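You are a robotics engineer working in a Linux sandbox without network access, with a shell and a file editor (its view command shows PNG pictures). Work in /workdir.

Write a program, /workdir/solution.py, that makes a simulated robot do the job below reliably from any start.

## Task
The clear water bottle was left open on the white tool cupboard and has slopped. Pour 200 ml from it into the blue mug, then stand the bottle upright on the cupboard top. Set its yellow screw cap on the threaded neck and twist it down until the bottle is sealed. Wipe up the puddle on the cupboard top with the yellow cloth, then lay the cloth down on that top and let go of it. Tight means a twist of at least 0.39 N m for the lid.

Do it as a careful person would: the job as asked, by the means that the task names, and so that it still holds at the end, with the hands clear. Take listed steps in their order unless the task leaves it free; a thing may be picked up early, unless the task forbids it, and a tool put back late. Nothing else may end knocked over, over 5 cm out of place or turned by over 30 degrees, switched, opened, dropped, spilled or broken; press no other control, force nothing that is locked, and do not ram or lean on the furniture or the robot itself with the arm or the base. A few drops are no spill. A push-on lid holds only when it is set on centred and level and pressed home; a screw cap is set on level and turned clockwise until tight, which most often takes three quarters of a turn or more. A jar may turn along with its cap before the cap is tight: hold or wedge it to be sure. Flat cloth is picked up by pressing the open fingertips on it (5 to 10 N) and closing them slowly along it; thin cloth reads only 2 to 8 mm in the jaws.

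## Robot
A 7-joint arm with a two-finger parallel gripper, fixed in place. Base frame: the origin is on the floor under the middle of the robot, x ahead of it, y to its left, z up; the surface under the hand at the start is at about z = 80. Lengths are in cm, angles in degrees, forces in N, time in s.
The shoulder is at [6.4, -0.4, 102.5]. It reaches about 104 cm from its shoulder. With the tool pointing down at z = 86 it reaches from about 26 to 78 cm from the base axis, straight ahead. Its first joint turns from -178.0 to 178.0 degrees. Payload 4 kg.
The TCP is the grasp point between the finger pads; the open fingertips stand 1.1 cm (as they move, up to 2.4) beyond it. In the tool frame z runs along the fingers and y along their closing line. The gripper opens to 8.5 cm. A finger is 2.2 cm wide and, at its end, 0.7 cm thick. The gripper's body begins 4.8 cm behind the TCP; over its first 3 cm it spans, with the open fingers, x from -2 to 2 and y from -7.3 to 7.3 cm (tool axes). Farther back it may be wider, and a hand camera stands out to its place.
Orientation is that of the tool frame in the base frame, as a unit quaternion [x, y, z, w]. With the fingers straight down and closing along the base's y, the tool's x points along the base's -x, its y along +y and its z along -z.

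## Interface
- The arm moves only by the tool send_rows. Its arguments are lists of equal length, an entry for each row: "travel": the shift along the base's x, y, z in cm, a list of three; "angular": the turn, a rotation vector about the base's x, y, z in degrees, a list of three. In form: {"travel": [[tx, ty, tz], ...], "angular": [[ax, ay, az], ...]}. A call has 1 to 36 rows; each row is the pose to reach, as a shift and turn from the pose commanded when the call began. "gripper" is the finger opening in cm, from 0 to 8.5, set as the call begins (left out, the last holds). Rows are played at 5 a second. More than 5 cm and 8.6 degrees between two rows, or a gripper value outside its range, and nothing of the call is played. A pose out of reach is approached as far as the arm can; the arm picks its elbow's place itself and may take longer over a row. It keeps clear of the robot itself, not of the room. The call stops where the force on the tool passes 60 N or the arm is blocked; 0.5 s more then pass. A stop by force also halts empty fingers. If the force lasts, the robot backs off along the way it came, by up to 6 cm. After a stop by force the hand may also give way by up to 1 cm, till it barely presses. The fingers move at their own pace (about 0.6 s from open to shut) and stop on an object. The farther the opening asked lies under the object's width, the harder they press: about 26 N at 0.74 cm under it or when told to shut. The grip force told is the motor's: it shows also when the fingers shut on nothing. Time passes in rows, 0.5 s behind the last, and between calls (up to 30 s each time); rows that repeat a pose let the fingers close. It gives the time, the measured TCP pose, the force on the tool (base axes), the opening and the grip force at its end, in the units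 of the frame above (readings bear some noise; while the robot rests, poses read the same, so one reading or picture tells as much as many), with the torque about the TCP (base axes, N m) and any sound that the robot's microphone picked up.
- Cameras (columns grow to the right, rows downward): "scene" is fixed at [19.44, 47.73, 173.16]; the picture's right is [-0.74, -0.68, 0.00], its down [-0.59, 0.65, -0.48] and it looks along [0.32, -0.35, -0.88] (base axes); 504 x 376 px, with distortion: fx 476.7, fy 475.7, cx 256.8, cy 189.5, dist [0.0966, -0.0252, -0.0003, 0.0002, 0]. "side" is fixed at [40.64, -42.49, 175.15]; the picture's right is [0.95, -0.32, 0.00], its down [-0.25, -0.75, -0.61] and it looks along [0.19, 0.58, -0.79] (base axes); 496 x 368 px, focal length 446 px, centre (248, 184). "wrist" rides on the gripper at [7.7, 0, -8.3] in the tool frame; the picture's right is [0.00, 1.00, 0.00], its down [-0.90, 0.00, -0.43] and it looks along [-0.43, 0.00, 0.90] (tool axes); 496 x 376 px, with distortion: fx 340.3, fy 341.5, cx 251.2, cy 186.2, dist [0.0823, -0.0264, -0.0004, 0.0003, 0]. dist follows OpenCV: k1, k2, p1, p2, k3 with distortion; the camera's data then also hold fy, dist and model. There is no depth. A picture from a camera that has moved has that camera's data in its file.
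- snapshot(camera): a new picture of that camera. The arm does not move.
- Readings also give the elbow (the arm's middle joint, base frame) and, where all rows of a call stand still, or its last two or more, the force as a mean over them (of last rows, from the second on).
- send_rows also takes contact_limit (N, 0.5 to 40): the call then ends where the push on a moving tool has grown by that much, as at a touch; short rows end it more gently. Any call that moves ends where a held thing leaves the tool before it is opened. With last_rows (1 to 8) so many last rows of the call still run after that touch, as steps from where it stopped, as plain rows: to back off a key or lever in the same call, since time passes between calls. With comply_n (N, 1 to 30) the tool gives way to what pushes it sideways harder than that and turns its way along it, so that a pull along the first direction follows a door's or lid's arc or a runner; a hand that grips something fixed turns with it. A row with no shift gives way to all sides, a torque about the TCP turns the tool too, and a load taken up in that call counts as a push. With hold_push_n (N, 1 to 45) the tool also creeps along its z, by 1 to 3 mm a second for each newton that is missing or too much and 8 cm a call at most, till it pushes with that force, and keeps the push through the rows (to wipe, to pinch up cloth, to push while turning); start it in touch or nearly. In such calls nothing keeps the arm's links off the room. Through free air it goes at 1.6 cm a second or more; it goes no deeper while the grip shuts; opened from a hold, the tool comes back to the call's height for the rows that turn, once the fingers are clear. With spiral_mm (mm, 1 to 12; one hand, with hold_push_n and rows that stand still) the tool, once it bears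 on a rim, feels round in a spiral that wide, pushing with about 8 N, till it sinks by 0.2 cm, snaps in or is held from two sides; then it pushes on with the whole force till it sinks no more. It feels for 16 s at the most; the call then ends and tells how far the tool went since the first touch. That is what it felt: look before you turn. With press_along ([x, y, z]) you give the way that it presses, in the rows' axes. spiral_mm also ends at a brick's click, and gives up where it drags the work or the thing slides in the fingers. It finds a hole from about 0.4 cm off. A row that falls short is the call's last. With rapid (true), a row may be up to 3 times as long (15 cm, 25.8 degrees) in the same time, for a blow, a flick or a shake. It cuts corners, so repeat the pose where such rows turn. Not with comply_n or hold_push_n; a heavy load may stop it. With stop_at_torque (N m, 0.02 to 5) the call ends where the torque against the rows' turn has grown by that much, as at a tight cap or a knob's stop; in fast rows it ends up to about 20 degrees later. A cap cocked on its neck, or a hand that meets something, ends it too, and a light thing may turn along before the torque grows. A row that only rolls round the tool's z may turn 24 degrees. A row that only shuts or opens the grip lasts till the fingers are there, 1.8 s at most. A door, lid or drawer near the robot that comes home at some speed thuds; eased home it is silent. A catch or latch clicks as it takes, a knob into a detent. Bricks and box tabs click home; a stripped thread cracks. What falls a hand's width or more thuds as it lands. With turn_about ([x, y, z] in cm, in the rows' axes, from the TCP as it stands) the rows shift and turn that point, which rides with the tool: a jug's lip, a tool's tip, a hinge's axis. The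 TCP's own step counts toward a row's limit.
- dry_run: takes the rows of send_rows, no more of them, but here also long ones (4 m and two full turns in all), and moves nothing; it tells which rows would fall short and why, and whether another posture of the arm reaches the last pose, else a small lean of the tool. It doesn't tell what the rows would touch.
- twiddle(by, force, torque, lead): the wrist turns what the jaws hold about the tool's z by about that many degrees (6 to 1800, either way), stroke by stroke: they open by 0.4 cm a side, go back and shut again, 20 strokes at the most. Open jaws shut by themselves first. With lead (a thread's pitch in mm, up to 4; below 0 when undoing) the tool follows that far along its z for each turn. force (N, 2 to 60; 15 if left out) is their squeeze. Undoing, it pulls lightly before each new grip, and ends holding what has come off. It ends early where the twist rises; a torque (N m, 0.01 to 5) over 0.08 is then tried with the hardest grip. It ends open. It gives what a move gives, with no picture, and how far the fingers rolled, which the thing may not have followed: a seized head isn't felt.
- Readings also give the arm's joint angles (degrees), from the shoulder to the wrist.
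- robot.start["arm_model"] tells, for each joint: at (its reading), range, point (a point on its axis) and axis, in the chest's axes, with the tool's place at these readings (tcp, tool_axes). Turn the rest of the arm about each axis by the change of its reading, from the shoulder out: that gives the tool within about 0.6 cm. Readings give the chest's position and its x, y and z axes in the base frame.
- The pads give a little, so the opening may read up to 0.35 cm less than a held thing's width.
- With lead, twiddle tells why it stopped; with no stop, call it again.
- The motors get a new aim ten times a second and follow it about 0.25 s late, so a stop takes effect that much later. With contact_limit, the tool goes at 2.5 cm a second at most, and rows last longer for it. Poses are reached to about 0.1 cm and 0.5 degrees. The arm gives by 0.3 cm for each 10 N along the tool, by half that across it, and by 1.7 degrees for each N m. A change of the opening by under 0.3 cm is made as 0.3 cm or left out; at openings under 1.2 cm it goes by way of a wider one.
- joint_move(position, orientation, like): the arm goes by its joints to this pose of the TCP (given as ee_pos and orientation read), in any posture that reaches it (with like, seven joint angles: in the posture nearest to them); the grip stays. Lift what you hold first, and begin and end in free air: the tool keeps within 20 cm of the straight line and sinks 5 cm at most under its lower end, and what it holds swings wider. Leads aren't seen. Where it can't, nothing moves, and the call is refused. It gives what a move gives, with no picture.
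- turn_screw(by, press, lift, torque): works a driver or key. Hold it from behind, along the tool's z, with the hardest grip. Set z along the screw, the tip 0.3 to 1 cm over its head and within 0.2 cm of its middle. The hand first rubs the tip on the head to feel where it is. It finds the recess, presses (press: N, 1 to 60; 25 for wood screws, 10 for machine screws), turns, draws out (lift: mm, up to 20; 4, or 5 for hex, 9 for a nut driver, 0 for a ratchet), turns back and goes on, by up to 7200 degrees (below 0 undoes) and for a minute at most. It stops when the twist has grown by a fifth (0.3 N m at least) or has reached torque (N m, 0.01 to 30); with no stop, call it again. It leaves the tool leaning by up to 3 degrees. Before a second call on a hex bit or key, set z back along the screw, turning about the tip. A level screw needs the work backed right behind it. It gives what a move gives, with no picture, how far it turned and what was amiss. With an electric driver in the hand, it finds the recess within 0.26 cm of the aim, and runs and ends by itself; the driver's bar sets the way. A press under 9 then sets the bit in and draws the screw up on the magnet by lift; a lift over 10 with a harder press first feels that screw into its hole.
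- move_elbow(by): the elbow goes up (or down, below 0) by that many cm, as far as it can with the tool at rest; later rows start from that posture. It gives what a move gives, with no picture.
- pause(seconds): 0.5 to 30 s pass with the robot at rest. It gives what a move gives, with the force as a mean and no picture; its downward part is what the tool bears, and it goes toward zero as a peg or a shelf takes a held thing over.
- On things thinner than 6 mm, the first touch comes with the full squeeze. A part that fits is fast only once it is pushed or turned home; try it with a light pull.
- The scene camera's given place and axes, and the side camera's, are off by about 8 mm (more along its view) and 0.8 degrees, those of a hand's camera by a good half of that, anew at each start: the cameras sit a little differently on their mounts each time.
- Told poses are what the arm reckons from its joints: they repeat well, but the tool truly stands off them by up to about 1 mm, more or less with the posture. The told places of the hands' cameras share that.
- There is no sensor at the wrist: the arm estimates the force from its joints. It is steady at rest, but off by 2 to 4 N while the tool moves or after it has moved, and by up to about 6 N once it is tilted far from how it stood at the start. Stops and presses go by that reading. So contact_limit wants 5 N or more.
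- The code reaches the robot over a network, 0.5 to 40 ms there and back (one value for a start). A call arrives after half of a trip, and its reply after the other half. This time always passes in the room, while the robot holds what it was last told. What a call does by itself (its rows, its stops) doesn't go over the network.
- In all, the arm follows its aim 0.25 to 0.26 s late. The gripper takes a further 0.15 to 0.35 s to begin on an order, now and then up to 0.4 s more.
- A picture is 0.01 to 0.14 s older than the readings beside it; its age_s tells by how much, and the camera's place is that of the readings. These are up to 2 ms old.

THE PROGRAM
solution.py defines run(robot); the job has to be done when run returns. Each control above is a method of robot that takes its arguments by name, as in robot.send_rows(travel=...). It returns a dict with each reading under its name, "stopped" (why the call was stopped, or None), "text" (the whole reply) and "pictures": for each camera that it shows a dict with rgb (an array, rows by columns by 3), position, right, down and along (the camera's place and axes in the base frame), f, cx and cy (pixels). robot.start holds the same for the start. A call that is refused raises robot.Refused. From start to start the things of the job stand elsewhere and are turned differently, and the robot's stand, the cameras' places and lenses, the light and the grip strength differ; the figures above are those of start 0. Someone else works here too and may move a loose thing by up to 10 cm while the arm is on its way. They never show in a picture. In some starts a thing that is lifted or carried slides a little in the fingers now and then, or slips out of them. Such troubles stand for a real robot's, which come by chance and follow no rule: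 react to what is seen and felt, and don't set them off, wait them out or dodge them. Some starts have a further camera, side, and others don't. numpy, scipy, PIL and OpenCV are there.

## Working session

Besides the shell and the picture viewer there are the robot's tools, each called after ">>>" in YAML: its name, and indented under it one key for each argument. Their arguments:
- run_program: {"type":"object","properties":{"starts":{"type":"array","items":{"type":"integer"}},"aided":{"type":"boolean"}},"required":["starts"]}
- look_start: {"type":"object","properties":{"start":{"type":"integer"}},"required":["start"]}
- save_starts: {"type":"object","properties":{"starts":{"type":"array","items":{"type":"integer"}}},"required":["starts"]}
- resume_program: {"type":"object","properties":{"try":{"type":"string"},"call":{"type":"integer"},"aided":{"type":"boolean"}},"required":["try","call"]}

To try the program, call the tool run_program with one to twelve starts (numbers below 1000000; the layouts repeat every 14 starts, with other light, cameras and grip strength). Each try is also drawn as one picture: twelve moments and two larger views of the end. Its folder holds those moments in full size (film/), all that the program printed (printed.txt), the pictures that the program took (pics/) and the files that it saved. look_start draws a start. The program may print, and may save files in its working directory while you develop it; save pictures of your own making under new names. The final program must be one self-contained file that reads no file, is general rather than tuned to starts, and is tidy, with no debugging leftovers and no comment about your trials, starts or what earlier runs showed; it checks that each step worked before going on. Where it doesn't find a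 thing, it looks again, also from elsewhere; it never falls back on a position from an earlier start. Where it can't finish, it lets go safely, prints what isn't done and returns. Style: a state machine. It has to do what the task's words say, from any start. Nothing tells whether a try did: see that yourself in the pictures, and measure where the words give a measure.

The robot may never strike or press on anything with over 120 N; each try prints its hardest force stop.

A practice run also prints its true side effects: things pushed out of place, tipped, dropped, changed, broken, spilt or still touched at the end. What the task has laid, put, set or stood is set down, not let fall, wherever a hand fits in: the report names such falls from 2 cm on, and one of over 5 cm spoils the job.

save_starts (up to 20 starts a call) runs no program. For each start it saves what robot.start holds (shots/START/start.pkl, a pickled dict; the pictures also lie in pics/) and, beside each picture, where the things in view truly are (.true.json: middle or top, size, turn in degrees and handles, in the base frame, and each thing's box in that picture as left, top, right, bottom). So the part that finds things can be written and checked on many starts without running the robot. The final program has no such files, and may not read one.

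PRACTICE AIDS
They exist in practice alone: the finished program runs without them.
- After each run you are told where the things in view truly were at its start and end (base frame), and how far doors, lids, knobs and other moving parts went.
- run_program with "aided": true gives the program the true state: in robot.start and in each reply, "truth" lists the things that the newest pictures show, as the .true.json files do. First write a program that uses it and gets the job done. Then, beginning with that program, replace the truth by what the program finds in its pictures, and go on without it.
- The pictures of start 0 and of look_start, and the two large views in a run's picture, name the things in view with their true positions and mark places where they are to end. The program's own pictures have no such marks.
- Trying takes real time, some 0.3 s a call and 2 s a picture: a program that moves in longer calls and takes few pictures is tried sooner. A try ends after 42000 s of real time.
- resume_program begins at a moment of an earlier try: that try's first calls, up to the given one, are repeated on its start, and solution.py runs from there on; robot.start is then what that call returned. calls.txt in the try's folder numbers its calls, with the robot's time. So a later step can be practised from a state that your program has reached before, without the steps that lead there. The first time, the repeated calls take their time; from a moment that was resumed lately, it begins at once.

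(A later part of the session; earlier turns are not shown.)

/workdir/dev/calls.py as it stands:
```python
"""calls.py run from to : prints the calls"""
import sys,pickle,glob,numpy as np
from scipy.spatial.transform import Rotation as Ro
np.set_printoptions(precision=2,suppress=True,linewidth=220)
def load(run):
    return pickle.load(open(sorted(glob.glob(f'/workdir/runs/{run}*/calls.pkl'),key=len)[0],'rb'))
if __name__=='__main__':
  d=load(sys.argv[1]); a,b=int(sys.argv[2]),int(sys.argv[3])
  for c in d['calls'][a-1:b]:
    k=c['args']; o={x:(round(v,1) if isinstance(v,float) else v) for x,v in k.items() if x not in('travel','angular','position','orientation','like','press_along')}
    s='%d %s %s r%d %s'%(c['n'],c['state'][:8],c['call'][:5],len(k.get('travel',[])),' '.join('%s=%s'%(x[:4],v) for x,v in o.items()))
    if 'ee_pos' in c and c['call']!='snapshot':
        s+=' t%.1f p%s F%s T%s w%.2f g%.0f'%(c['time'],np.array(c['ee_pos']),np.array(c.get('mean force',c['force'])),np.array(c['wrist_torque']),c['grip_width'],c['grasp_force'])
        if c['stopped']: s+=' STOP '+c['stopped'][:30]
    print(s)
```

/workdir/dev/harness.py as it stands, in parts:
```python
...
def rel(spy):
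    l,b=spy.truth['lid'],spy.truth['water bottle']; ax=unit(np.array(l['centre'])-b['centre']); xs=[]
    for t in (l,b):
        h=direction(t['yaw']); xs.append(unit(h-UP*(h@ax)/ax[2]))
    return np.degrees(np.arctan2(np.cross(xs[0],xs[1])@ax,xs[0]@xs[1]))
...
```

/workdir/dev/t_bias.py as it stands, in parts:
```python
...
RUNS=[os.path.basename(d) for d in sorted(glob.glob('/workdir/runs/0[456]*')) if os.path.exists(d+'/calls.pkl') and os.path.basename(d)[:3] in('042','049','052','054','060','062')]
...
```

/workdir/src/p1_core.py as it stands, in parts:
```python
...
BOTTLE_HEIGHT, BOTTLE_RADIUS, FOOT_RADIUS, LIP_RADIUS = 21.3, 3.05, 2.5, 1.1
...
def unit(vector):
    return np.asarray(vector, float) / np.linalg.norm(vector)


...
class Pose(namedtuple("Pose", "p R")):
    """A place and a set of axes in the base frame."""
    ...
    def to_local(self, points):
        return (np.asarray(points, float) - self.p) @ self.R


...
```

```bash
cd /workdir/dev; python3 t_bias2.py 2>&1 | tail -40; cat stage1.py; cat harness.py | head -120
```

```text
039_start0    sq 26 P 23..29 F 25 T 0.34 dREL 16 adv |0.06 0.14 0.18 |0.18 0.23 0.29 |0.23 0.71
039_start2    sq 35 P 24..30 F 24 T -0.26 dREL 13 adv |0.11 0.19 0.18 |0.17 0.29 0.31 |0.33 0.47 0.47
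039_start3    sq 44 P 24..30 F 26 T 0.26 dREL 18 adv |-0.01 0.05 0.06 |0.05 0.08 0.12 |0.07 0.13 0.14
039_start6    sq 37 P 24..30 F 26 T 0.39 dREL 16 adv |0.01 0.02 0.03 |0.07 0.08 0.10 |0.11 0.16 0.16
042_start11   sq 37 P 31..31 F 28 T 0.41 dREL 16 adv |0.12 0.28 0.64
042_start22   sq 37 P 31..31 F 28 T 0.72 dREL 15 adv |0.19 0.41 0.76
042_start26   sq 37 P 31..39 F 32 T 0.51 dREL 23 adv |0.12 0.19 0.34 |0.29 0.44 0.49 |0.47 0.59
042_start31   sq 43 P 31..39 F 35 T 0.85 dREL 25 adv |0.03 0.08 0.06 |0.06 0.11 0.12 |0.13 0.17 0.18
049_start20   sq 30 P 25..32 F 27 T 0.28 dREL 16 adv |0.04 0.13 0.18 |0.15 0.28 0.36 |0.32 0.45 0.78
049_start4    sq 27 P 23..29 F 24 T 0.61 dREL 15 adv |-0.01 0.03 0.09 |0.04 0.25 0.44 |0.47 0.53 0.61
049_start5    sq 30 P 26..33 F 27 T 0.66 dREL 14 adv |0.07 0.15 0.19 |0.16 0.28 0.34 |0.32 0.51 1.03
049_start9    sq 34 P 31..38 F 33 T 0.28 dREL 20 adv |0.03 0.08 0.26 |0.29 0.44 0.51 |0.50 0.97
052_start43   sq 28 P 24..30 F 27 T 0.52 dREL 17 adv |0.03 0.08 0.10 |0.12 0.18 0.21 |0.16 0.27 0.31
052_start44   sq 40 P 31..31 F 30 T 0.42 dREL 16 adv |0.24 0.42 0.51 |0.56
052_start49   sq 32 P 28..31 F 28 T 0.24 dREL 15 adv |0.07 0.14 0.17 |0.18 0.57
052_start50   sq 36 P 31..39 F 32 T 0.85 dREL 19 adv |0.10 0.18 0.24 |0.32 0.45 0.50 |0.42 0.64
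052_start52   sq 30 P 26..29 F 27 T 0.48 dREL 15 adv |0.04 0.14 0.22 |0.22 0.34 0.82
052_start55   sq 29 P 24..31 F 26 T 0.32 dREL 16 adv |0.03 0.06 0.04 |0.07 0.13 0.13 |0.15 0.22 0.26
054_start1034 sq 32 P 27..31 F 26 T 0.64 dREL 15 adv |0.09 0.18 0.34 |0.32 0.44 0.70
060_start57   sq 29 P 26..32 F 27 T 0.47 dREL 15 adv |0.04 0.13 0.15 |0.15 0.22 0.47 |0.52 0.71
062_start2004 sq 33 P 28..28 F 25 T 0.53 dREL 14 adv |0.19 0.31 0.52 |0.59
c per asked N 0.0152 +- 0.0017 F/P 0.9454549743930889
[ 0.68 -5.22]
from harness import *
def run(robot):
    spy,job=make(robot)
    try: job.run()
    finally:
        finish(spy,job); print(' / '.join(l.split(' #')[0] for l in LOG if not l.startswith(' ')))
"""dev wrapper: logs the states, compares with the truth; never part of the solution"""
import sys,time,pickle,os; sys.path[:0]=['/workdir/src','/workdir/dev']
import p5_job as J
from p5_job import *
np.set_printoptions(precision=2,suppress=True,linewidth=220)
LOG=[]
class Spy:
    def __init__(s,robot):
        s.r=robot; s.start=robot.start; s.Refused=robot.Refused; s.truth={}; s.n=0; s.t0=time.time(); s.calls=[]; s.see(robot.start); s.job=None; s.state=''
    def see(s,r):
        for t in r.get('truth',[]): s.truth[t['name']]=t
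    def __getattr__(s,name):
        def f(**k):
            s.n+=1
            if s.n>900: raise RuntimeError('budget')
            try: r=getattr(s.r,name)(**k)
            except s.Refused as e:
                s.calls.append(dict(n=s.n,call=name,state=s.state,args=k,refused=str(e),truth={})); LOG.append('   ! %d %s refused: %s %s'%(s.n,name,e,np.round(k.get('like',0)))); raise
            s.see(r)
            e={x:r[x] for x in r if x not in('pictures','text','truth','arm_model')}; e.update(n=s.n,call=name,state=s.state,args=k,truth=dict(s.truth))
            if name=='snapshot': e['pic']=r['pictures'][k['camera']]; e['ee']=s.last; 
            if 'ee_pos' in r: s.last=(r['ee_pos'],r['orientation'],r['grip_width'])
            s.calls.append(e)
            if r.get('sound') or (r.get('stopped') and 'changed by as much' not in r['stopped']): LOG.append('   ! %d %s %s %s'%(s.n,name,r.get('stopped'),r.get('sound')))
            return r
        return f
NAMES={'bottle':'water bottle','cap':'lid','mug':'mug','tape':'masking tape'}
def true_place(spy,n):
    t=spy.truth.get(NAMES[n])
    if t is None: return None
    p=np.array(t['centre'],float)
    return p-1.9*direction(t['yaw']) if n=='mug' else p
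def rel(spy):
    l,b=spy.truth['lid'],spy.truth['water bottle']; ax=unit(np.array(l['centre'])-b['centre']); xs=[]
    for t in (l,b):
        h=direction(t['yaw']); xs.append(unit(h-UP*(h@ax)/ax[2]))
    return np.degrees(np.arctan2(np.cross(xs[0],xs[1])@ax,xs[0]@xs[1]))
def errors(job):
    spy=job.arm.robot; out=[]
    if not spy.truth or job.room.frame is None: return ''
    for n,p in job.room.places.items():
        t=true_place(spy,n)
        if t is not None: out.append('%s %.2f'%(n,apart(p,t)))
    st=spy.state
    if st in('pour','check_mug'): out.append('ML %.0f left %.0f'%(job.in_mug,job.flow.weights@job.flow.left))
    if st in('save_bottle','stand_bottle','take_bottle','cap_is_on'): out.append('tilt %s grip %.1f'%(spy.truth['water bottle'].get('tilt'),job.moves.grip_height))
    if st in('set_cap','thread_cap','tighten_cap','twist_in_corner','check_top') and 'lid' in spy.truth: out.append('REL %.1f lid z %.1f'%(rel(spy),spy.truth['lid']['centre'][2]))
    if job.held=='bottle' and st in('take_bottle','pour'): out.append('inhand %s'%job.arm.pose.to_local(spy.truth['water bottle']['centre']))
    return ' '.join(out)
def make(robot,quiet=False):
    spy=Spy(robot); job=Job(spy); spy.job=job
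    for n in ['survey','take_bottle','pour','stand_bottle','check_mug','take_cap','set_cap','thread_cap','tighten_cap','take_cloth','wipe','lay_cloth','check_top','check_puddle','put_cap_back','look_round','save_bottle','cap_is_on','regrip_cap','cap_came_off','turn_cap_over','tip_cap_over','look_for_cap','twist_in_corner']:
        if hasattr(job,n):
            def wrap(fn,n=n):
                def g():
                    spy.state=n; n0=spy.n; t0=time.process_time()
                    try: return fn()
                    except Exception:
                        import traceback; LOG.append('   '+traceback.format_exc()); raise
                    finally: LOG.append('%s #%d-%d t=%.0f cpu=%.0f | %s'%(n,n0+1,spy.n,job.arm.time,time.process_time()-t0,errors(job)))
                g.__name__=n; return g
            setattr(job,n,wrap(getattr(job,n)))
    mo=job.meter_out
    def meter_out(flow,*a):
        r=mo(flow,*a); LOG.append('   flow poured %.0f fill %.0f'%(flow.poured,flow.weights@flow.first)); return r
    job.meter_out=meter_out
    tw=job.twist
    def twist(*a):
        r=tw(*a); LOG.append('   twist %.2f squeeze %.0f'%(r,job.arm.squeeze)); return r
    job.twist=twist
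    return spy,job
def finish(spy,job):
    st={k:v for k,v in spy.start.items()}
    pickle.dump(dict(start=st,calls=spy.calls),open('calls.pkl','wb'))
    open('log.txt','w').write('\n'.join(LOG)+'\n')
```

```bash
cd /workdir; ls runs/061_start2002 runs/062_start2004; cat runs/061_start2002/printed.txt; cat runs/062_start2004/log.txt; grep -n "def wedge" -A62 src/p4_job.py; grep -n "WEDGE\|CAP_SEAT\|CAP_R\|TIGHT" src/p2_vision.py src/p3_eyes.py src/p4_job.py src/p1_core.py | head -30
```

```text
runs/061_start2002:
calls.txt
film
film.png
pics
printed.txt
solution.py

runs/062_start2004:
calls.pkl
calls.txt
film
film.png
log.txt
pics
printed.txt
solution.py
The mug holds 204 ml.
The cap took a twist of 0.53 N m.
The job is done.
survey #1-11 t=19 cpu=3 | mug 0.27 bottle 0.03 tape 0.12 cap 0.03
take_bottle #12-20 t=35 cpu=1 | mug 0.30 tape 0.08 cap 0.10 tilt 1 grip 10.5 inhand [0.22 0.03 0.19]
   flow poured 173 fill 327
pour #21-44 t=65 cpu=1 | mug 0.30 tape 0.08 cap 0.10 ML 173 left 154 inhand [0.24 0.02 0.14]
stand_bottle #45-52 t=75 cpu=1 | mug 0.30 tape 0.08 cap 0.10 bottle 0.08 tilt 0 grip 10.5
check_mug #53-60 t=87 cpu=1 | mug 0.19 tape 0.10 cap 0.09 bottle 0.11 ML 164 left 155
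take_bottle #61-70 t=102 cpu=0 | mug 0.17 tape 0.11 cap 0.11 tilt 0 grip 10.5 inhand [0.12 0.12 0.04]
   flow poured 35 fill 144
pour #71-95 t=132 cpu=1 | mug 0.17 tape 0.11 cap 0.11 ML 199 left 108 inhand [-0.16  0.11 -0.04]
stand_bottle #96-111 t=152 cpu=1 | mug 0.17 tape 0.11 cap 0.11 bottle 0.10 tilt 0 grip 10.5
check_mug #112-116 t=160 cpu=1 | mug 0.15 tape 0.16 cap 0.11 bottle 0.16 ML 210 left 108
take_cap #117-124 t=173 cpu=0 | mug 0.14 tape 0.16 bottle 0.16
set_cap #125-136 t=189 cpu=0 | mug 0.13 tape 0.13 bottle 0.20 REL -101.0 lid z 101.3
cap_is_on #137-139 t=194 cpu=0 | mug 0.13 tape 0.11 bottle 0.12 tilt 0 grip 10.5
thread_cap #140-201 t=286 cpu=1 | mug 0.13 tape 0.09 bottle 0.06 REL 143.0 lid z 101.0
tighten_cap #202-209 t=303 cpu=0 | mug 0.11 tape 0.10 bottle 4.56 REL 144.0 lid z 101.0
   twist 0.51 squeeze 33
twist_in_corner #210-227 t=342 cpu=0 | mug 0.11 tape 0.10 bottle 0.03 REL 157.0 lid z 101.0
check_puddle #228-230 t=348 cpu=0 | mug 0.11 tape 0.11 bottle 0.03
take_cloth #231-245 t=384 cpu=1 | mug 0.11 tape 0.11 bottle 0.03
wipe #246-262 t=426 cpu=0 | mug 0.11 tape 0.11 bottle 0.03
lay_cloth #263-266 t=435 cpu=0 | mug 0.11 tape 0.11 bottle 0.03
check_top #267-271 t=444 cpu=1 | mug 0.11 tape 0.12 bottle 0.03 REL 157.0 lid z 101.0
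253:    def wedge(self):
254-        """Plans the grip on the cap and the way into the corner, with the twist at its end."""
255-        room, foot = self.room, self.room.places["bottle"]
256-        under = at_height(foot, CAP_SEAT)
257-        plans = []
258-        for skew, slide in product((0, -8, 8, -16, 16), (4, 7, 10, 13, 16)):
259-            inwards = room.ahead - 45 + skew
260-            away = -direction(inwards)
261-            pivot = room.point(CABINET_LEFT - 2.8, WALL - 2.2) + FOOT_RADIUS * np.cos(np.radians(WEDGE_TILT)) * away
262-            start = pivot + (slide - FOOT_RADIUS) * away
263-            track = np.linspace(pivot + 2 * away, start, 6)
264-            if min(room.free_radius(point, ("bottle",)) for point in track) < 3.2:
265-                continue
266-            # A cap that merely lies on the neck shows by coming down beside it.
267-            carrying = apart(start, foot) / 30 + 1.5 * (apart(start, foot) < 3.4)
268-            for lean, turn in product(LEANS, (0, -15, 15)):
269-                grip = cap_grip(under, inwards + WEDGE_TWIST / 2 + turn, lean, 0.1)
270-                stood = grip.moved(start - foot)
271-                tilting = arc(stood, np.cross(UP, away), WEDGE_TILT, start + FOOT_RADIUS * away, 2.5)
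272-                wedged = tilting[-1].moved(-slide * away)
273-                axis = direction(inwards, 90 - WEDGE_TILT)
274-                path = (dense([sighting(foot, grip.R), grip.moved(3 * UP), grip, stood])
275-                        + tilting[3::4] + through([tilting[-1], wedged])
276-                        + arc(wedged, axis, WEDGE_TWIST, wedged.to_base(grip.to_local(under)), 12))
277-                plans.append(self.rate(path, 4.0, ("bottle",), bottle_balls(grip, foot, (6, 10, 13)),
278-                                       penalty=lean / 20 + abs(skew) / 20 + abs(turn) / 40 + carrying,
279-                                       detail=Wedge(grip, stood, tilting, away, slide)))
280-        return best(plans)
281-
282-    # The cloth
283-
284-    def pinch(self):
285-        def plan(turn, lean):
286-            pinch = tips_at(self.room.place_of("cloth"), 0.5, self.room.ahead + turn, lean, CLOTH_OPENING)
287-            return self.rate(dense([pinch.moved(18 * UP), pinch]), CLOTH_OPENING, bends=(1,),
288-                             penalty=lean / 20 + abs(turn + 90) / 200)
289-
290-        return best(plan(*option) for option in product(range(-150, 91, 15), (0, 10, 20)))
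291-
292-    def _lanes(self):
293-        """Ends of the strokes that cover the puddle, kept off the things beside it."""
294-        room = self.room
295-        local = room.frame.to_local(room.outlines["puddle"])
296-        low, high = local.min(0), local.max(0)
297-        ends = []
298-        for lane, v in enumerate(np.linspace(low[1] + 0.6, high[1] - 0.6, int((high[1] - low[1]) / 3) + 2)):
299-            points = [room.point(u, v) for u in np.arange(low[0] - 3.5, high[0] + 1.5, 0.5)]
300-            points = [point for point in points if room.free_radius(point, ("puddle", "cloth")) > 5.8]
301-            ends += [points[0], points[-1]][::(-1) ** lane] if points else []
302-        return ends
303-
304-    def wipe(self):
305-        here, ends = self.arm.pose, self._lanes()
306-
307-        def plan(turn, lean):
308-            poses = [tips_at(end, 1.7, self.room.ahead + turn, lean) for end in ends]
309-            above = poses[0].moved(-12 * self.room.frame.R[:, 0]).raised_to(here.height)
310-            return self.rate(dense([here, above, *poses]), 0.7, bends=(self.arm.bend,),
311-                             penalty=lean / 30 + abs(turn + 90) / 200, detail=(above, poses))
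312-
313-        return best(plan(*option) for option in product(range(-150, 31, 15), (0, 10, 20, 30, 40))) if ends else None
src/p2_vision.py:90:    cap=Shape("amber", CAP_RADIUS - 0.03, 0.0, CAP_HEIGHT - 0.05, 0.0, 0.45),
src/p2_vision.py:94:CAPPED = Shape("yellow", CAP_RADIUS - 0.03, RING_HEIGHT, CAP_SEAT + CAP_HEIGHT - 0.05, 0.0, 0.45)
src/p2_vision.py:238:        return np.maximum(round_edge(view, view.light, 0.08, CAP_RADIUS - 0.07, tops),
src/p4_job.py:14:WEDGE_TILT = 40.0
src/p4_job.py:15:WEDGE_TWIST = 36.0
src/p4_job.py:30:    return Pose(under + tip_height * UP - fingertip(2 * CAP_RADIUS) * axes[:, 2] + off_middle, axes)
src/p4_job.py:36:    return Pose(middle - axes @ [across, 0, fingertip(2 * CAP_RADIUS) - 0.35], axes)
src/p4_job.py:42:    pitches, flat, on_edge, lifted = np.linspace(*QUARTER_TURN, 13), CAP_HEIGHT / 2, CAP_RADIUS - 0.05, 2.8
src/p4_job.py:176:        under = at_height(self.room.places["bottle"], CAP_SEAT + 0.2)
src/p4_job.py:256:        under = at_height(foot, CAP_SEAT)
src/p4_job.py:261:            pivot = room.point(CABINET_LEFT - 2.8, WALL - 2.2) + FOOT_RADIUS * np.cos(np.radians(WEDGE_TILT)) * away
src/p4_job.py:269:                grip = cap_grip(under, inwards + WEDGE_TWIST / 2 + turn, lean, 0.1)
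src/p4_job.py:271:                tilting = arc(stood, np.cross(UP, away), WEDGE_TILT, start + FOOT_RADIUS * away, 2.5)
src/p4_job.py:273:                axis = direction(inwards, 90 - WEDGE_TILT)
src/p4_job.py:276:                        + arc(wedged, axis, WEDGE_TWIST, wedged.to_base(grip.to_local(under)), 12))
src/p1_core.py:36:CAP_HEIGHT, CAP_RADIUS, CAP_BORE = 1.3, 1.6, 1.35
src/p1_core.py:37:CAP_SEAT = 20.4  # height of the cap's lower edge once it is screwed down
src/p1_core.py:44:TIGHT_NM = 0.39
src/p1_core.py:252:        sizes = dict(bottle=[(BOTTLE_RADIUS, 15.0), (1.9, BOTTLE_HEIGHT + 0.5)], cap=[(CAP_RADIUS, CAP_HEIGHT)],
```

```bash
cd /workdir; grep -n "class Arm" -A175 src/p1_core.py
```

```text
381:class Arm:
382-    """The robot's controls in terms of poses, and its latest readings."""
383-
384-    def __init__(self, robot):
385-        self.robot = robot
386-        self._note(robot.start)
387-
388-    def _note(self, reply):
389-        self.pose = Pose(np.array(reply["ee_pos"], float), Rotation.from_quat(reply["orientation"]).as_matrix())
390-        self.joints = np.array(reply["joint angles"], float)
391-        self.force = np.array(reply.get("mean force", reply["force"]), float)
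392-        self.torque = np.array(reply["wrist_torque"], float)
393-        self.width, self.squeeze = reply["grip_width"], reply["grasp_force"]
394-        self.time, self.stopped = reply["time"], reply["stopped"]
395-
396-    @property
397-    def bend(self):
398-        return 1 if self.joints[5] >= 0 else -1
399-
400-    def play(self, path, **options):
401-        """Plays the poses as rows; False if the robot stopped on the way."""
402-        rows = through([self.pose, *path], 4.0, 8.0)
403-        calls = int(np.ceil(len(rows) / 36))
404-        for index in np.array_split(np.arange(len(rows)), calls):
405-            self._note(self.robot.send_rows(
406-                travel=[(rows[i].p - self.pose.p).tolist() for i in index],
407-                angular=[turn_between(self.pose.R, rows[i].R).tolist() for i in index], **options))
408-            if self.stopped:
409-                return False
410-        return True
411-
412-    def move(self, *goals, step=2.5, **options):
413-        """Goes straight through the poses; False if the robot stopped on the way."""
414-        return self.play(through([self.pose, *goals], step), **options)
415-
416-    def settle_at(self, goal, within=0.12):
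417-        """Takes out what is left between the tool and a pose nearby."""
418-        if np.linalg.norm(goal.p - self.pose.p) > within:
419-            self.play([goal, goal])
420-
421-    def touch(self, shift, limit=6.0, step=0.25):
422-        """Goes by that shift at most; True if it met something."""
423-        return not self.move(self.pose.moved(shift), step=step, contact_limit=limit)
424-
425-    def press(self, newtons, along, path=None, rows=6, **options):
426-        """Pushes that hard along a direction, standing still or following a path."""
427-        return self.play(path or [self.pose] * rows, hold_push_n=newtons, press_along=along.tolist(), **options)
428-
429-    def grip(self, opening, rows=4):
430-        self.play([self.pose] * rows, gripper=opening)
431-
432-    def rest(self, seconds=0.5):
433-        self._note(self.robot.pause(seconds=seconds))
434-
435-    def swing(self, pose, joints):
436-        """Goes to a pose by the joints, in the posture given."""
437-        self._note(self.robot.joint_move(position=pose.p.tolist(), like=joints.tolist(),
438-                                         orientation=Rotation.from_matrix(pose.R).as_quat().tolist()))
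439-        if not self.stopped and np.linalg.norm(pose.p - self.pose.p) > 0.3:
440-            self.rest()
441-        return not self.stopped
```

```bash
cd /workdir/dev; cat > t_slip.py <<'E'
from t_bias import *
from harness import rel
class S: pass
for run in (sys.argv[1:] or RUNS):
    cs=load(run)['calls']; p0=None; print(run)
    last=None
    for a,c in zip(cs,cs[1:]):
        k=c['args']
        if c['state']=='twist_in_corner' and c['call']=='send_rows':
            P=Pose(np.array(c['ee_pos']),Rotation.from_quat(c['orientation']).as_matrix())
            t=c['truth']; s=S(); s.truth=t
            print('  ',c['n'],len(k['travel']),k.get('hold_push_n'),'lid',P.to_local(np.array(t['lid']['centre'])),t['lid']['centre'],'w %.2f'%c['grip_width'],'REL %.1f'%rel(s), t['water bottle'].get('tilt'))
E
python3 t_slip.py 062_start2004 052_start44
```

```text
062_start2004
   210 17 None lid [0.06 0.04 1.78] [70.4, 26.1, 97.8] w 3.12 REL 143.6 40
   211 25 None lid [0.03 0.09 1.82] [80.5, 24.5, 97.9] w 3.12 REL 142.8 40
   212 12 28.036 lid [0.09 0.02 1.77] [81.1, 25.1, 98.2] w 3.16 REL 143.8 38
   213 9 28.036 lid [0.16 0.03 1.73] [81.3, 25.2, 98.3] w 3.16 REL 156.4 37
   214 9 28.036 lid [ 0.33 -0.03  1.64] [81.4, 25.4, 98.3] w 3.24 REL 157.5 37
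   215 2 None lid [0.28 0.02 1.56] [80.9, 25.1, 98.0] w 3.20 REL 158.2 39
   216 2 None lid [0.34 0.05 1.59] [80.7, 25.0, 97.9] w 3.20 REL 158.1 39
   217 9 None lid [0.36 0.04 1.62] [80.7, 25.1, 97.9] w 3.20 REL 158.2 40
   218 12 31.948 lid [0.29 0.08 1.54] [81.4, 25.4, 98.3] w 3.20 REL 157.7 37
   219 2 None lid [0.31 0.11 1.57] [81.1, 25.1, 98.1] w 3.16 REL 157.3 38
   220 2 None lid [0.36 0.1  1.53] [80.8, 25.0, 98.0] w 3.16 REL 158.1 39
   221 2 None lid [0.35 0.05 1.56] [80.7, 25.0, 97.9] w 3.16 REL 158.1 40
   222 15 None lid [0.4  0.05 1.57] [70.4, 25.8, 97.9] w 3.16 REL 158.0 40
   223 17 None lid [0.34 0.04 1.55] [84.6, 24.1, 101.4] w 3.16 REL 157.0 2
   224 5 None lid [0.34 0.05 1.53] [84.5, 24.1, 101.1] w 3.16 REL 157.0 2
   225 4 None lid [0.36 0.77 1.65] [84.7, 23.4, 101.0] w 4.84 REL 157.0 0
   226 6 None lid [5.71 0.75 7.77] [84.7, 23.4, 101.0] w 4.84 REL 157.0 0
052_start44
   215 17 None lid [0.25 0.19 1.87] [70.6, 26.0, 97.9] w 3.12 REL 154.3 40
   216 26 None lid [0.23 0.17 1.84] [81.7, 24.6, 98.6] w 3.12 REL 154.5 36
   217 12 30.96 lid [0.21 0.12 1.85] [82.5, 25.1, 98.9] w 3.12 REL 155.3 33
   218 9 30.96 lid [0.34 0.09 1.72] [82.6, 25.1, 99.0] w 3.16 REL 169.6 33
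   219 9 30.96 lid [0.46 0.11 1.73] [82.7, 25.2, 99.0] w 3.24 REL 170.5 33
   220 2 None lid [0.49 0.1  1.76] [82.1, 25.0, 98.7] w 3.24 REL 171.5 35
   221 2 None lid [0.53 0.08 1.72] [81.8, 24.9, 98.6] w 3.20 REL 170.2 36
   222 2 None lid [0.48 0.11 1.69] [81.6, 24.7, 98.6] w 3.20 REL 170.2 35
   223 9 None lid [0.46 0.21 1.73] [81.6, 24.9, 98.7] w 3.20 REL 170.4 35
   224 12 35.28 lid [0.49 0.16 1.64] [83.0, 25.4, 99.3] w 3.20 REL 170.7 31
   225 2 None lid [0.48 0.16 1.6 ] [82.4, 25.1, 99.1] w 3.20 REL 170.6 32
   226 2 None lid [0.49 0.17 1.6 ] [81.9, 24.9, 98.9] w 3.16 REL 170.4 34
   227 2 None lid [0.42 0.16 1.66] [81.7, 24.8, 98.7] w 3.16 REL 170.3 35
   228 2 None lid [0.47 0.14 1.62] [81.6, 24.8, 98.7] w 3.16 REL 171.4 35
   229 17 None lid [0.42 0.18 1.66] [70.5, 26.0, 98.2] w 3.16 REL 170.0 37
   230 17 None lid [0.4  0.07 1.64] [84.7, 24.1, 101.4] w 3.16 REL 171.0 4
   231 5 None lid [0.38 0.09 1.66] [84.7, 24.1, 101.1] w 3.16 REL 171.0 4
   232 4 None lid [-0.58  0.83  1.23] [83.8, 23.2, 101.0] w 4.84 REL 171.0 0
   233 6 None lid [4.87 0.82 7.35] [83.8, 23.2, 101.0] w 4.84 REL 171.0 0
```

```bash
cd /workdir/dev; cat > t_slip2.py <<'E'
from t_bias import *
from harness import rel
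class S: pass
R39=[os.path.basename(d) for d in sorted(glob.glob('/workdir/runs/039*')) if os.path.exists(d+'/calls.pkl')]
for run in (sys.argv[1:] or R39+RUNS):
    cs=load(run)['calls']; p0=None; out=[]
    for a,c in zip(cs,cs[1:]):
        k=c['args']
        if c['state']=='twist_in_corner' and c['call']=='send_rows' and 'press_along' in k:
            ax=np.array(k['press_along']); t=c['truth']
            P=Pose(np.array(c['ee_pos']),Rotation.from_quat(c['orientation']).as_matrix())
            true=unit(np.array(t['water bottle']['centre'])-t['lid']['centre'])
            if p0 is None: p0=np.array(a['ee_pos']); lean=np.degrees(np.arccos(ax@P.R[:,2])); sq=c['grasp_force']; l0=Pose(p0,Rotation.from_quat(a['orientation']).as_matrix()).to_local(np.array(a['truth']['lid']['centre'])); d0=P.R.T@ax; mis=[]
            mis.append(np.degrees(np.arccos(true@ax)))
            out.append('%s%.2f/%.2f'%('|' if len(k['travel'])==12 else '',(c['ee_pos']-p0)@ax,-(P.to_local(np.array(t['lid']['centre']))-l0)@d0)); w=c['grip_width']
    if out: print('%-13s sq %.0f lean %2.0f mis %.0f..%.0f w %.2f'%(run,sq,lean,mis[0],mis[-1],w),' '.join(out))
E
python3 t_slip2.py; sed -n 25,48p ../src/p1_core.py; sed -n 1,40p ../src/p4_job.py
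```

```text
039_start0    sq 26 lean 10 mis 2..4 w 3.19 |0.06/0.00 0.14/0.03 0.18/0.07 |0.18/0.07 0.23/0.13 0.29/0.19 |0.23/0.14 0.71/0.56
039_start2    sq 34 lean 39 mis 4..5 w 3.16 |0.11/0.01 0.19/0.03 0.18/0.03 |0.17/0.04 0.29/0.08 0.31/0.15 |0.33/0.14 0.47/0.20 0.47/0.21
039_start3    sq 44 lean 10 mis 2..3 w 3.13 |-0.01/-0.01 0.05/0.05 0.06/-0.01 |0.05/-0.02 0.08/0.01 0.12/0.05 |0.07/-0.01 0.13/0.07 0.14/0.08
039_start6    sq 37 lean 10 mis 2..3 w 3.17 |0.01/0.01 0.02/0.02 0.03/-0.03 |0.07/0.07 0.08/0.03 0.10/0.04 |0.11/0.11 0.16/0.11 0.16/0.11
042_start11   sq 37 lean 11 mis 3..3 w 3.21 |0.12/-0.01 0.28/0.16 0.64/0.53
042_start22   sq 37 lean 21 mis 6..8 w 3.25 |0.19/-0.05 0.41/0.14 0.76/0.38
042_start26   sq 37 lean 21 mis 3..5 w 3.12 |0.12/0.07 0.19/0.08 0.34/0.17 |0.29/0.12 0.44/0.20 0.49/0.32 |0.47/0.37 0.59/0.42
042_start31   sq 43 lean 21 mis 2..3 w 3.17 |0.03/0.02 0.08/0.08 0.06/0.06 |0.06/0.12 0.11/0.12 0.12/0.13 |0.13/0.11 0.17/0.11 0.18/0.12
049_start20   sq 30 lean 10 mis 1..2 w 3.15 |0.04/-0.02 0.13/0.08 0.18/0.12 |0.15/0.09 0.28/0.16 0.36/0.24 |0.32/0.26 0.45/0.34 0.78/0.66
049_start4    sq 27 lean 10 mis 2..3 w 3.15 |-0.01/-0.01 0.03/-0.04 0.09/0.02 |0.04/0.04 0.25/0.20 0.44/0.40 |0.47/0.34 0.53/0.42 0.61/0.50
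049_start5    sq 30 lean 20 mis 2..3 w 3.17 |0.07/0.01 0.15/0.09 0.19/0.13 |0.16/0.09 0.28/0.15 0.34/0.21 |0.32/0.19 0.51/0.39 1.03/0.91
049_start9    sq 35 lean 10 mis 1..2 w 3.12 |0.03/-0.04 0.08/0.01 0.26/0.19 |0.29/0.27 0.44/0.31 0.51/0.41 |0.50/0.49 0.97/0.85
052_start43   sq 28 lean 20 mis 1..3 w 3.16 |0.03/-0.04 0.08/0.01 0.10/-0.03 |0.12/-0.01 0.18/0.13 0.21/0.08 |0.16/0.10 0.27/0.16 0.31/0.20
052_start44   sq 41 lean 31 mis 8..11 w 3.20 |0.24/-0.02 0.42/0.16 0.51/0.21 |0.56/0.30
052_start49   sq 32 lean 10 mis 1..2 w 3.17 |0.07/0.06 0.14/0.08 0.17/0.11 |0.18/0.11 0.57/0.52
052_start50   sq 36 lean 20 mis 3..7 w 3.19 |0.10/0.01 0.18/-0.02 0.24/0.05 |0.32/0.06 0.45/0.13 0.50/0.18 |0.42/0.26 0.64/0.25
052_start52   sq 30 lean 10 mis 3..4 w 3.19 |0.04/-0.03 0.14/0.02 0.22/0.17 |0.22/0.09 0.34/0.16 0.82/0.66
052_start55   sq 29 lean 20 mis 1..2 w 3.17 |0.03/-0.04 0.06/0.00 0.04/-0.01 |0.07/0.01 0.13/0.01 0.13/0.08 |0.15/0.10 0.22/0.11 0.26/0.21
054_start1034 sq 32 lean 20 mis 3..5 w 3.20 |0.09/0.03 0.18/0.07 0.34/0.22 |0.32/0.21 0.44/0.20 0.70/0.55
060_start57   sq 29 lean 10 mis 2..5 w 3.12 |0.04/-0.03 0.13/0.01 0.15/0.03 |0.15/0.04 0.22/0.12 0.47/0.30 |0.52/0.37 0.71/0.49
062_start2004 sq 33 lean 31 mis 3..5 w 3.20 |0.19/0.07 0.31/0.14 0.52/0.31 |0.59/0.38

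# The furniture, from the middle of the top: u to the right, v to the wall, h up.
HALF_WIDTH, HALF_DEPTH, WALL = 40.0, 20.0, 21.1
CABINET_LEFT, CABINET_RIGHT, CABINET_FRONT, CABINET_HEIGHT = -5.0, 35.0, 3.25, 29.2

# The things of the job.
BOTTLE_HEIGHT, BOTTLE_RADIUS, FOOT_RADIUS, LIP_RADIUS = 21.3, 3.05, 2.5, 1.1
BORE_HEIGHTS = [0.3, 0.9, 13.8, 15.1, 17.0, 18.6, 19.2, BOTTLE_HEIGHT]
BORE_RADII = [2.55, 3.03, 3.03, 2.55, 1.83, 1.23, 1.12, 1.1]  # of the bottle's inside at those heights
RING_HEIGHT, RING_RADIUS = 19.6, 1.55  # of the yellow ring round its neck
GRASP_HEIGHT = 10.5  # of the TCP on the bottle
CAP_HEIGHT, CAP_RADIUS, CAP_BORE = 1.3, 1.6, 1.35
CAP_SEAT = 20.4  # height of the cap's lower edge once it is screwed down
MUG_HEIGHT, MUG_RADIUS, MUG_BORE, MUG_FLOOR = 9.5, 3.85, 3.3, 0.4
TAPE_HEIGHT, TAPE_RADIUS = 2.5, 5.6
CLOTH_HEIGHT = 0.5

TARGET_ML = 200.0
USUAL_FILL = 365.0, 35.0  # ml in an opened bottle, and the doubt of that
TIGHT_NM = 0.39


class Stuck(Exception):
    """The job cannot go on."""
from p3_eyes import *


# ------------------------------------------------------------------ planning

CARRY_HEIGHT = 1.8  # of the bottle's foot
CAP_OPENING = 5.0
LEANS = 0, 10, 20, 30, 38  # of the tool from straight down, for more reach
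HAND_CAMERA = 7.7, 0.0, -8.3  # in the tool frame
PAST_CAP = 2.2  # what lies so far aside shows just beside a cap in the fingers
QUARTER_TURN = 40.0, 130.0  # the tool's pitch at its start and at its end
PAD_CORNERS = -0.75, 0.5  # tool x of the cap's middle in the first and in the second of them
CLOTH_OPENING = 6.5
WEDGE_TILT = 40.0
WEDGE_TWIST = 36.0

Stroke = namedtuple("Stroke", "heading lean span")
Wedge = namedtuple("Wedge", "grip stood tilting away slide")


def bottle_balls(tool, foot, heights=(3, 7, 11, 13, 17, 20.5)):
    """Balls round the upright bottle, in the frame of the tool that holds it."""
    return np.array([[*tool.to_local(foot + h * UP), np.interp(h, [13, 19], [BOTTLE_RADIUS, 1.6])] for h in heights])


def cap_grip(under, heading, lean, tip_height):
    """Tool pose with the pads on a cap, given the middle of the cap's underside."""
    axes = pointing(heading, 90 - lean)
    off_middle = 0.45 * np.sin(np.radians(lean)) * axes[:, 0]
    return Pose(under + tip_height * UP - fingertip(2 * CAP_RADIUS) * axes[:, 2] + off_middle, axes)


def corner_grip(middle, heading, pitch, across):
    """Tool pose with the cap's middle just inside the pads' ends, so far across them."""
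    axes = pointing(heading, pitch)
    return Pose(middle - axes @ [across, 0, fingertip(2 * CAP_RADIUS) - 0.35], axes)


def turning_over(spot, heading):
    """Three paths: a quarter turn that stands the cap on its edge, the open hand's way back, and a quarter turn
```

```bash
cd /workdir/dev; cat > t_give.py <<'E'
from t_bias import *
R39=[os.path.basename(d) for d in sorted(glob.glob('/workdir/runs/039*')) if os.path.exists(d+'/calls.pkl')]
for run in (sys.argv[1:] or R39+RUNS):
    cs=load(run)['calls']; out=[]; th=[]
    for a,c in zip(cs,cs[1:]):
        k=c['args']
        if c['call']!='send_rows' or 'orientation' not in a or a['call']=='snapshot': continue
        cmd=Rotation.from_rotvec(k['angular'][-1],degrees=True); meas=Rotation.from_quat(c['orientation'])*Rotation.from_quat(a['orientation']).inv()
        err=(cmd*meas.inv()).as_rotvec(degrees=True)
        if c['state']=='twist_in_corner':
            if 'press_along' in k: ax=np.array(k['press_along']); out.append('%s%.2f'%('|' if len(k['travel'])==12 else '',err@ax))
            elif out and len(out)<9: out.append('(%.2f)'%(err@ax))
        if c['state']=='thread_cap' and 'press_along' in k and len(k['travel'])>4: th.append(err@np.array(k['press_along']))
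    if out: print('%-13s'%run,np.array(th),' '.join(out[:8]))
print(c['orientation'],c['ee_pos'],c['joint angles'])
E
python3 t_give.py
```

```text
039_start0    [0.28 0.32 0.1  0.08] |-0.15 0.77 0.00 (-0.41) (-0.09) (-0.02) |-0.05 0.83
039_start2    [0.08 0.11 0.35 0.3  0.07 0.06 0.3  0.09] |-0.15 0.64 -0.07 (-0.33) (-0.10) (0.01) |-0.05 0.39
039_start3    [ 0.34 -0.09  0.04  0.3 ] |-0.07 0.94 -0.21 (-0.39) (-0.15) (-0.20) |-0.11 0.89
039_start6    [0.1  0.15 0.22 0.19] |0.00 0.61 -0.00 (-0.40) (-0.21) |0.16 0.61 0.03
042_start11   [ 0.39  0.47 -0.08  0.17] |-0.09 1.16 -0.36 (-0.38) (-0.28) (0.08) (-0.23) (0.25)
042_start22   [0.2  0.3  0.56 0.17] |0.09 0.84 0.15 (-0.53) (-0.19) (-0.07) (-0.02) (-0.04)
042_start26   [ 0.12  0.12 -0.12  0.26] |-0.07 1.05 -0.02 (-0.60) (-0.24) (-0.20) |0.13 0.91
042_start31   [ 0.29  0.02  0.29 -0.16] |-0.12 1.04 0.49 (-1.47) (-0.16) |-0.21 1.41 0.18
049_start20   [ 0.17  0.05 -0.3   0.32] |0.03 0.43 0.37 (-0.67) (-0.22) |-0.04 0.90 -0.18
049_start4    [ 0.09  0.36 -0.18  0.34] |0.00 0.94 -0.23 (-0.67) (0.31) |0.17 0.36 0.16
049_start5    [-0.   -0.1   0.33  0.35] |-0.47 0.85 0.15 (-0.83) (0.00) |-0.07 0.75 -0.31
049_start9    [ 0.22 -0.3   0.18 -0.03] |-0.27 1.14 -0.01 (-0.68) (0.05) |-0.21 1.18 -0.19
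052_start43   [0.23 0.25 0.19 0.11] |-0.23 0.99 0.05 (-0.76) (-0.11) |-0.40 1.20 -0.07
052_start44   [ 0.09  0.4   0.08  0.07  0.17  0.31 -0.05  0.24] |-0.09 0.93 0.18 (-0.74) (-0.12) (-0.22) (0.14) |0.10
052_start49   [-0.06 -0.12  0.18  0.09] |-0.07 0.87 0.15 (-0.78) (-0.03) (-0.03) |-0.14 0.92
052_start50   [0.23 0.38 0.26 0.23 0.44 0.03] |-0.16 0.79 0.20 (-0.64) (0.02) (-0.24) (0.13) |-0.02
052_start52   [0.25 0.56 0.13 0.18] |0.01 0.51 -0.25 (-0.30) (0.01) |-0.10 0.64 0.02
052_start55   [-0.21  0.12  0.08  0.33] |-0.15 0.93 -0.24 (-0.79) (0.25) |-0.40 0.83 0.13
054_start1034 [ 0.22 -0.09  0.01  0.07] |-0.25 0.51 0.31 (-0.51) (-0.12) (-0.17) |-0.03 1.11
060_start57   [ 0.46  0.4  -0.14  0.14] |-0.11 0.83 0.01 (-0.50) (-0.07) (-0.35) |0.36 0.53
062_start2004 [-0.43  0.03  0.06  0.16  0.04  0.21  0.38  0.15] |0.04 1.37 -0.25 (-0.44) (-0.34) (-0.07) |-0.46 (0.28)Traceback (most recent call last):
  File "/workdir/dev/t_give.py", line 15, in <module>
    print(c['orientation'],c['ee_pos'],c['joint angles'])
          ~^^^^^^^^^^^^^^^
KeyError: 'orientation'
```

```bash
cd /workdir; cat dev/use.sh; cat dev/hybrid.py; cat dev/exp_edge.py | head -30; for r in 039_start0 049_start4 049_start5 052_start44 052_start52 049_start20 042_start11 060_start57 042_start22; do python3 - $r <<'E'
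import sys; sys.path[:0]=['/workdir/dev','/workdir/src']
from calls import load
cs=load(sys.argv[1])['calls']
c=[c for c in cs if c['state']=='twist_in_corner']
print(sys.argv[1],[(x['n'],x['call'],x['args'].get('contact_limit')) for x in c[:3]])
E
done; sed -n 205,214p runs/062_start2004/calls.txt | cut -c1-150
```

```text
printf "import sys\nsys.path.insert(0,'/workdir/dev')\nfrom $1 import run\n" > /workdir/solution.py
"""replays the first calls of a run, then goes on with the live robot (for resume_program)"""
from replay import *
class Hybrid:
    def __init__(s,run,n,live):
        s.rep=Replay(run,n); s.live=live; s.start=s.rep.start; s.Refused=live.Refused; s.rep.Refused=live.Refused; s.n=n
    def __getattr__(s,name):
        return getattr(s.rep if s.rep.i<s.n else s.live,name)
"""stands the cap on its edge on purpose a few times, and lets the job recover"""
from harness import *
def run(robot):
    spy,job=make(robot); arm,room=job.arm,job.room
    job.VISITS=25; left=[0,50,100]; set_cap=job.set_cap
    def edging():
        if not left: return set_cap
        yaw=left.pop(0)
        arm.move(job.home.raised_to(arm.pose.height),job.home.moved(2*UP),job.home); job.look_for_cap()
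        plan=job.moves.turn_over(); job.travel(plan,CAP_OPENING); grip,first,back,second=plan.detail
        arm.move(grip.moved(-1.5*grip.R[:,2]),grip,grip,step=1.5); arm.settle_at(grip); arm.grip(2.5)
        arm.move(*first,first[-1],step=1.5); arm.settle_at(first[-1]); arm.grip(4.2)
        LOG.append('   stood on edge, heading %.0f'%heading_of(-arm.pose.R[:,2]))
        pc=job.moves.pick_cap
        return job.look_for_cap
    edging.__name__='edging'; job.set_cap=edging
    try: job.run()
    finally:
        finish(spy,job); print(' / '.join(l.split(' #')[0] for l in LOG if not l.startswith(' ')))
039_start0 [(111, 'send_rows', None), (112, 'send_rows', 12), (113, 'send_rows', 12)]
049_start4 [(211, 'send_rows', None), (212, 'send_rows', 12), (213, 'send_rows', None)]
049_start5 [(204, 'send_rows', None), (205, 'send_rows', 12), (206, 'send_rows', None)]
052_start44 [(215, 'send_rows', None), (216, 'send_rows', 12), (217, 'send_rows', None)]
052_start52 [(153, 'send_rows', None), (154, 'send_rows', 12), (155, 'send_rows', 12)]
049_start20 [(270, 'send_rows', None), (271, 'send_rows', 12), (272, 'send_rows', None)]
042_start11 [(207, 'send_rows', None), (208, 'send_rows', 12), (209, 'send_rows', None)]
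060_start57 [(276, 'send_rows', None), (277, 'send_rows', 12), (278, 'send_rows', 12)]
042_start22 [(155, 'send_rows', None), (156, 'send_rows', 12), (157, 'send_rows', None)]
205 294.0 s send_rows
206 295.9 s send_rows
207 297.2 s send_rows
208 299.5 s send_rows
209 302.9 s send_rows
210 306.9 s send_rows
211 311.9 s send_rows
212 314.8 s send_rows
213 317.1 s send_rows
214 319.4 s send_rows
```

```bash
cd /workdir/dev; cat > t_foot.py <<'E'
from t_bias import *
R39=[os.path.basename(d) for d in sorted(glob.glob('/workdir/runs/039*')) if os.path.exists(d+'/calls.pkl')]
for run in (sys.argv[1:] or R39+RUNS):
    cs=load(run)['calls']
    w=[c for c in cs if c['state']=='twist_in_corner' and 'press_along' in c['args']]
    if not w: continue
    out=[]
    for c in (w[0],w[2]):
        t=c['truth']; true=unit(np.array(t['water bottle']['centre'])-t['lid']['centre']); foot=np.array(t['water bottle']['centre'])+true*BOTTLE_HEIGHT/2
        if run==R39[0] and c is w[0]: print({k:v for k,v in t.items() if k not in('lid','mug','water bottle')})
        out.append(foot)
    print(run,*out)
E
python3 t_foot.py; grep -n "def point" -B12 -A8 ../src/p1_core.py
```

```text
{'tool cupboard top': {'name': 'tool cupboard top', 'top': [64.8, 11.0, 80.0], 'size': [79.0, 39.0], 'yaw': -45.0}, 'microfibre cloth': {'name': 'microfibre cloth', 'centre': [42.5, 23.0, 80.3], 'corners': [[42.4, 7.2, 80.3], [58.9, 22.7, 80.5], [43.4, 38.9, 80.3], [27.0, 23.4, 80.4]], 'top_z': 80.5, 'own_corners': [[58.9, 22.7, 80.5], [43.4, 38.9, 80.3], [27.0, 23.4, 80.4], [42.4, 7.2, 80.3]], 'lies_open': 1.0}, 'top left parts cabinet drawer': {'name': 'top left parts cabinet drawer', 'centre': [72.5, 18.2, 103.4], 'handles': [[66.6, 12.3, 105.1]], 'moves': 'slides', 'axis': [-0.71, -0.71, 0.0], 'now': 0.0, 'shut_open':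 [0.0, 12.5]}, 'middle left parts cabinet drawer': {'name': 'middle left parts cabinet drawer', 'centre': [72.5, 18.2, 93.7], 'handles': [[66.6, 12.3, 95.4]], 'moves': 'slides', 'axis': [-0.71, -0.71, 0.0], 'now': 0.0, 'shut_open': [0.0, 12.5]}, 'top second parts cabinet drawer': {'name': 'top second parts cabinet drawer', 'centre': [79.4, 11.3, 103.4], 'handles': [[73.5, 5.4, 105.1]], 'moves': 'slides', 'axis': [-0.71, -0.71, 0.0], 'now': 0.0, 'shut_open': [0.0, 12.5]}, 'middle second parts cabinet drawer': {'name': 'middle second parts cabinet drawer', 'centre': [79.4, 11.3, 93.7], 'handles': [[73.5, 5.4, 95.4]], 'moves': 'slides', 'axis': [-0.71, -0.71, 0.0], 'now': 0.0, 'shut_open': [0.0, 12.5]}, 'masking tape': {'name': 'masking tape', 'centre': [72.8, -12.0, 81.2], 'size': [11.2, 11.2, 2.5], 'yaw': 135.0, 'tilt': 0, 'foot_top_z': [80.0, 82.5]}, 'top third parts cabinet drawer': {'name': 'top third parts cabinet drawer', 'centre': [86.2, 4.4, 103.4], 'handles': [[80.4, -1.5, 105.1]], 'moves': 'slides', 'axis': [-0.71, -0.71, 0.0], 'now': 0.0, 'shut_open': [0.0, 12.5]}, 'bottom left parts cabinet drawer': {'name': 'bottom left parts cabinet drawer', 'centre': [72.5, 18.2, 84.0], 'handles': [[66.6, 12.3, 85.6]], 'moves': 'slides', 'axis': [-0.71, -0.71, 0.0], 'now': 0.0, 'shut_open': [0.0, 12.5]}, 'middle third parts cabinet drawer': {'name': 'middle third parts cabinet drawer', 'centre': [86.2, 4.4, 93.7], 'handles': [[80.4, -1.5, 95.4]], 'moves': 'slides', 'axis': [-0.71, -0.71, 0.0], 'now': 0.0, 'shut_open': [0.0, 12.5]}, 'bottom second parts cabinet drawer': {'name': 'bottom second parts cabinet drawer', 'centre': [79.4, 11.3, 84.0], 'handles': [[73.5, 5.4, 85.6]], 'moves': 'slides', 'axis': [-0.71, -0.71, 0.0], 'now': 0.0, 'shut_open': [0.0, 12.5]}, 'angle bracket':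 {'name': 'angle bracket', 'centre': [86.3, 4.5, 93.9], 'size': [6.0, 4.0, 6.0], 'yaw': -135.0, 'tilt': 0, 'foot_top_z': [90.9, 96.9]}, 'nut': {'name': 'nut', 'centre': [71.7, 15.6, 81.6], 'size': [1.9, 1.6, 0.8], 'yaw': -110.0, 'tilt': 0, 'foot_top_z': [81.2, 82.0]}, 'bottom third parts cabinet drawer': {'name': 'bottom third parts cabinet drawer', 'centre': [86.2, 4.4, 84.0], 'handles': [[80.4, -1.5, 85.6]], 'moves': 'slides', 'axis': [-0.71, -0.71, 0.0], 'now': 0.0, 'shut_open': [0.0, 12.5]}, 'middle right parts cabinet drawer': {'name': 'middle right parts cabinet drawer', 'centre': [93.1, -2.4, 93.7], 'handles': [[87.2, -8.3, 95.4]], 'moves': 'slides', 'axis': [-0.71, -0.71, 0.0], 'now': 0.0, 'shut_open': [0.0, 12.5]}, 'top right parts cabinet drawer': {'name': 'top right parts cabinet drawer', 'centre': [93.1, -2.4, 103.4], 'handles': [[87.2, -8.3, 105.1]], 'moves': 'slides', 'axis': [-0.71, -0.71, 0.0], 'now': 0.0, 'shut_open': [0.0, 12.5]}}
039_start0 [72.66 29.69 81.7 ] [72.65 29.59 81.61]
039_start2 [93.67 22.37 81.57] [93.77 22.37 81.57]
039_start3 [69.06 33.19 81.7 ] [69.   33.3  81.64]
039_start6 [72.61 22.49 81.74] [72.72 22.6  81.73]
042_start11 [68.99 26.09 81.56] [69.09 26.09 81.66]
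042_start22 [55.45 66.99 81.44] [55.44 66.98 81.35]
042_start26 [76.09 33.19 81.66] [76.06 33.29 81.48]
042_start31 [69.01 33.09 81.64] [69.11 33.29 81.74]
049_start20 [72.58 22.83 81.67] [72.68 22.83 81.77]
049_start4 [69.07 26.2  81.69] [69.17 26.2  81.69]
049_start5 [72.66 29.59 81.7 ] [72.55 29.6  81.61]
049_start9 [76.13 26.23 81.72] [76.07 26.32 81.58]
052_start43 [72.61 29.59 81.74] [72.55 29.69 81.69]
052_start44 [93.68 22.25 81.41] [93.66 22.36 81.33]
052_start49 [69.08 33.19 81.69] [69.11 33.19 81.74]
052_start50 [55.44 67.09 81.57] [55.44 67.2  81.56]
052_start52 [69.   26.09 81.65] [69.1  26.1  81.57]
052_start55 [72.68 29.7  81.69] [72.62 29.7  81.73]
054_start1034 [76.09 33.19 81.66] [76.07 33.19 81.57]
060_start57 [72.66 29.69 81.7 ] [72.65 29.8  81.61]
062_start2004 [93.83 22.27 81.63] [93.74 22.37 81.51]
65-
66-
67-def direction(heading, pitch=0.0):
68-    """Unit vector with a heading about the vertical and a pitch below level."""
69-    heading, pitch = np.radians([heading, pitch])
70-    return np.array([np.cos(heading) * np.cos(pitch), np.sin(heading) * np.cos(pitch), -np.sin(pitch)])
71-
72-
73-def heading_of(vector):
74-    return np.degrees(np.arctan2(vector[1], vector[0]))
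75-
76-
77:def pointing(heading, pitch):
78-    """Axes with z along that direction and x, the camera's side, on top."""
79-    x, z = direction(heading, pitch - 90), direction(heading, pitch)
80-    return np.column_stack([x, np.cross(z, x), z])
81-
82-
83-def at_height(point, height):
84-    """The point above or below this one at a height over the cupboard top."""
85-    return np.array([point[0], point[1], TOP + height])
--
227-    def __init__(self):
228-        self.frame = None
229-        self.places = {}  # name -> middle of the thing's foot
230-        self.handle = None  # heading of the mug's handle
231-        self.cap_lies_open = False  # whether it has fallen with its open side up
232-        self.outlines = {}  # name -> polygon on the top, for the cloth and the puddle
233-
234-    @property
235-    def ahead(self):
236-        """Heading towards the wall."""
237-        return heading_of(self.frame.R[:, 1])
238-
239:    def point(self, u, v, h=0.0):
240-        return self.frame.to_base([u, v, h])
241-
242-    def place_of(self, name):
243-        """Where a thing was last seen, or None."""
244-        return middle_of(self.outlines[name]) if name in self.outlines else self.places.get(name)
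245-
246-    def on_top(self, point, margin=0.0):
247-        u, v, _ = self.frame.to_local(point)
```

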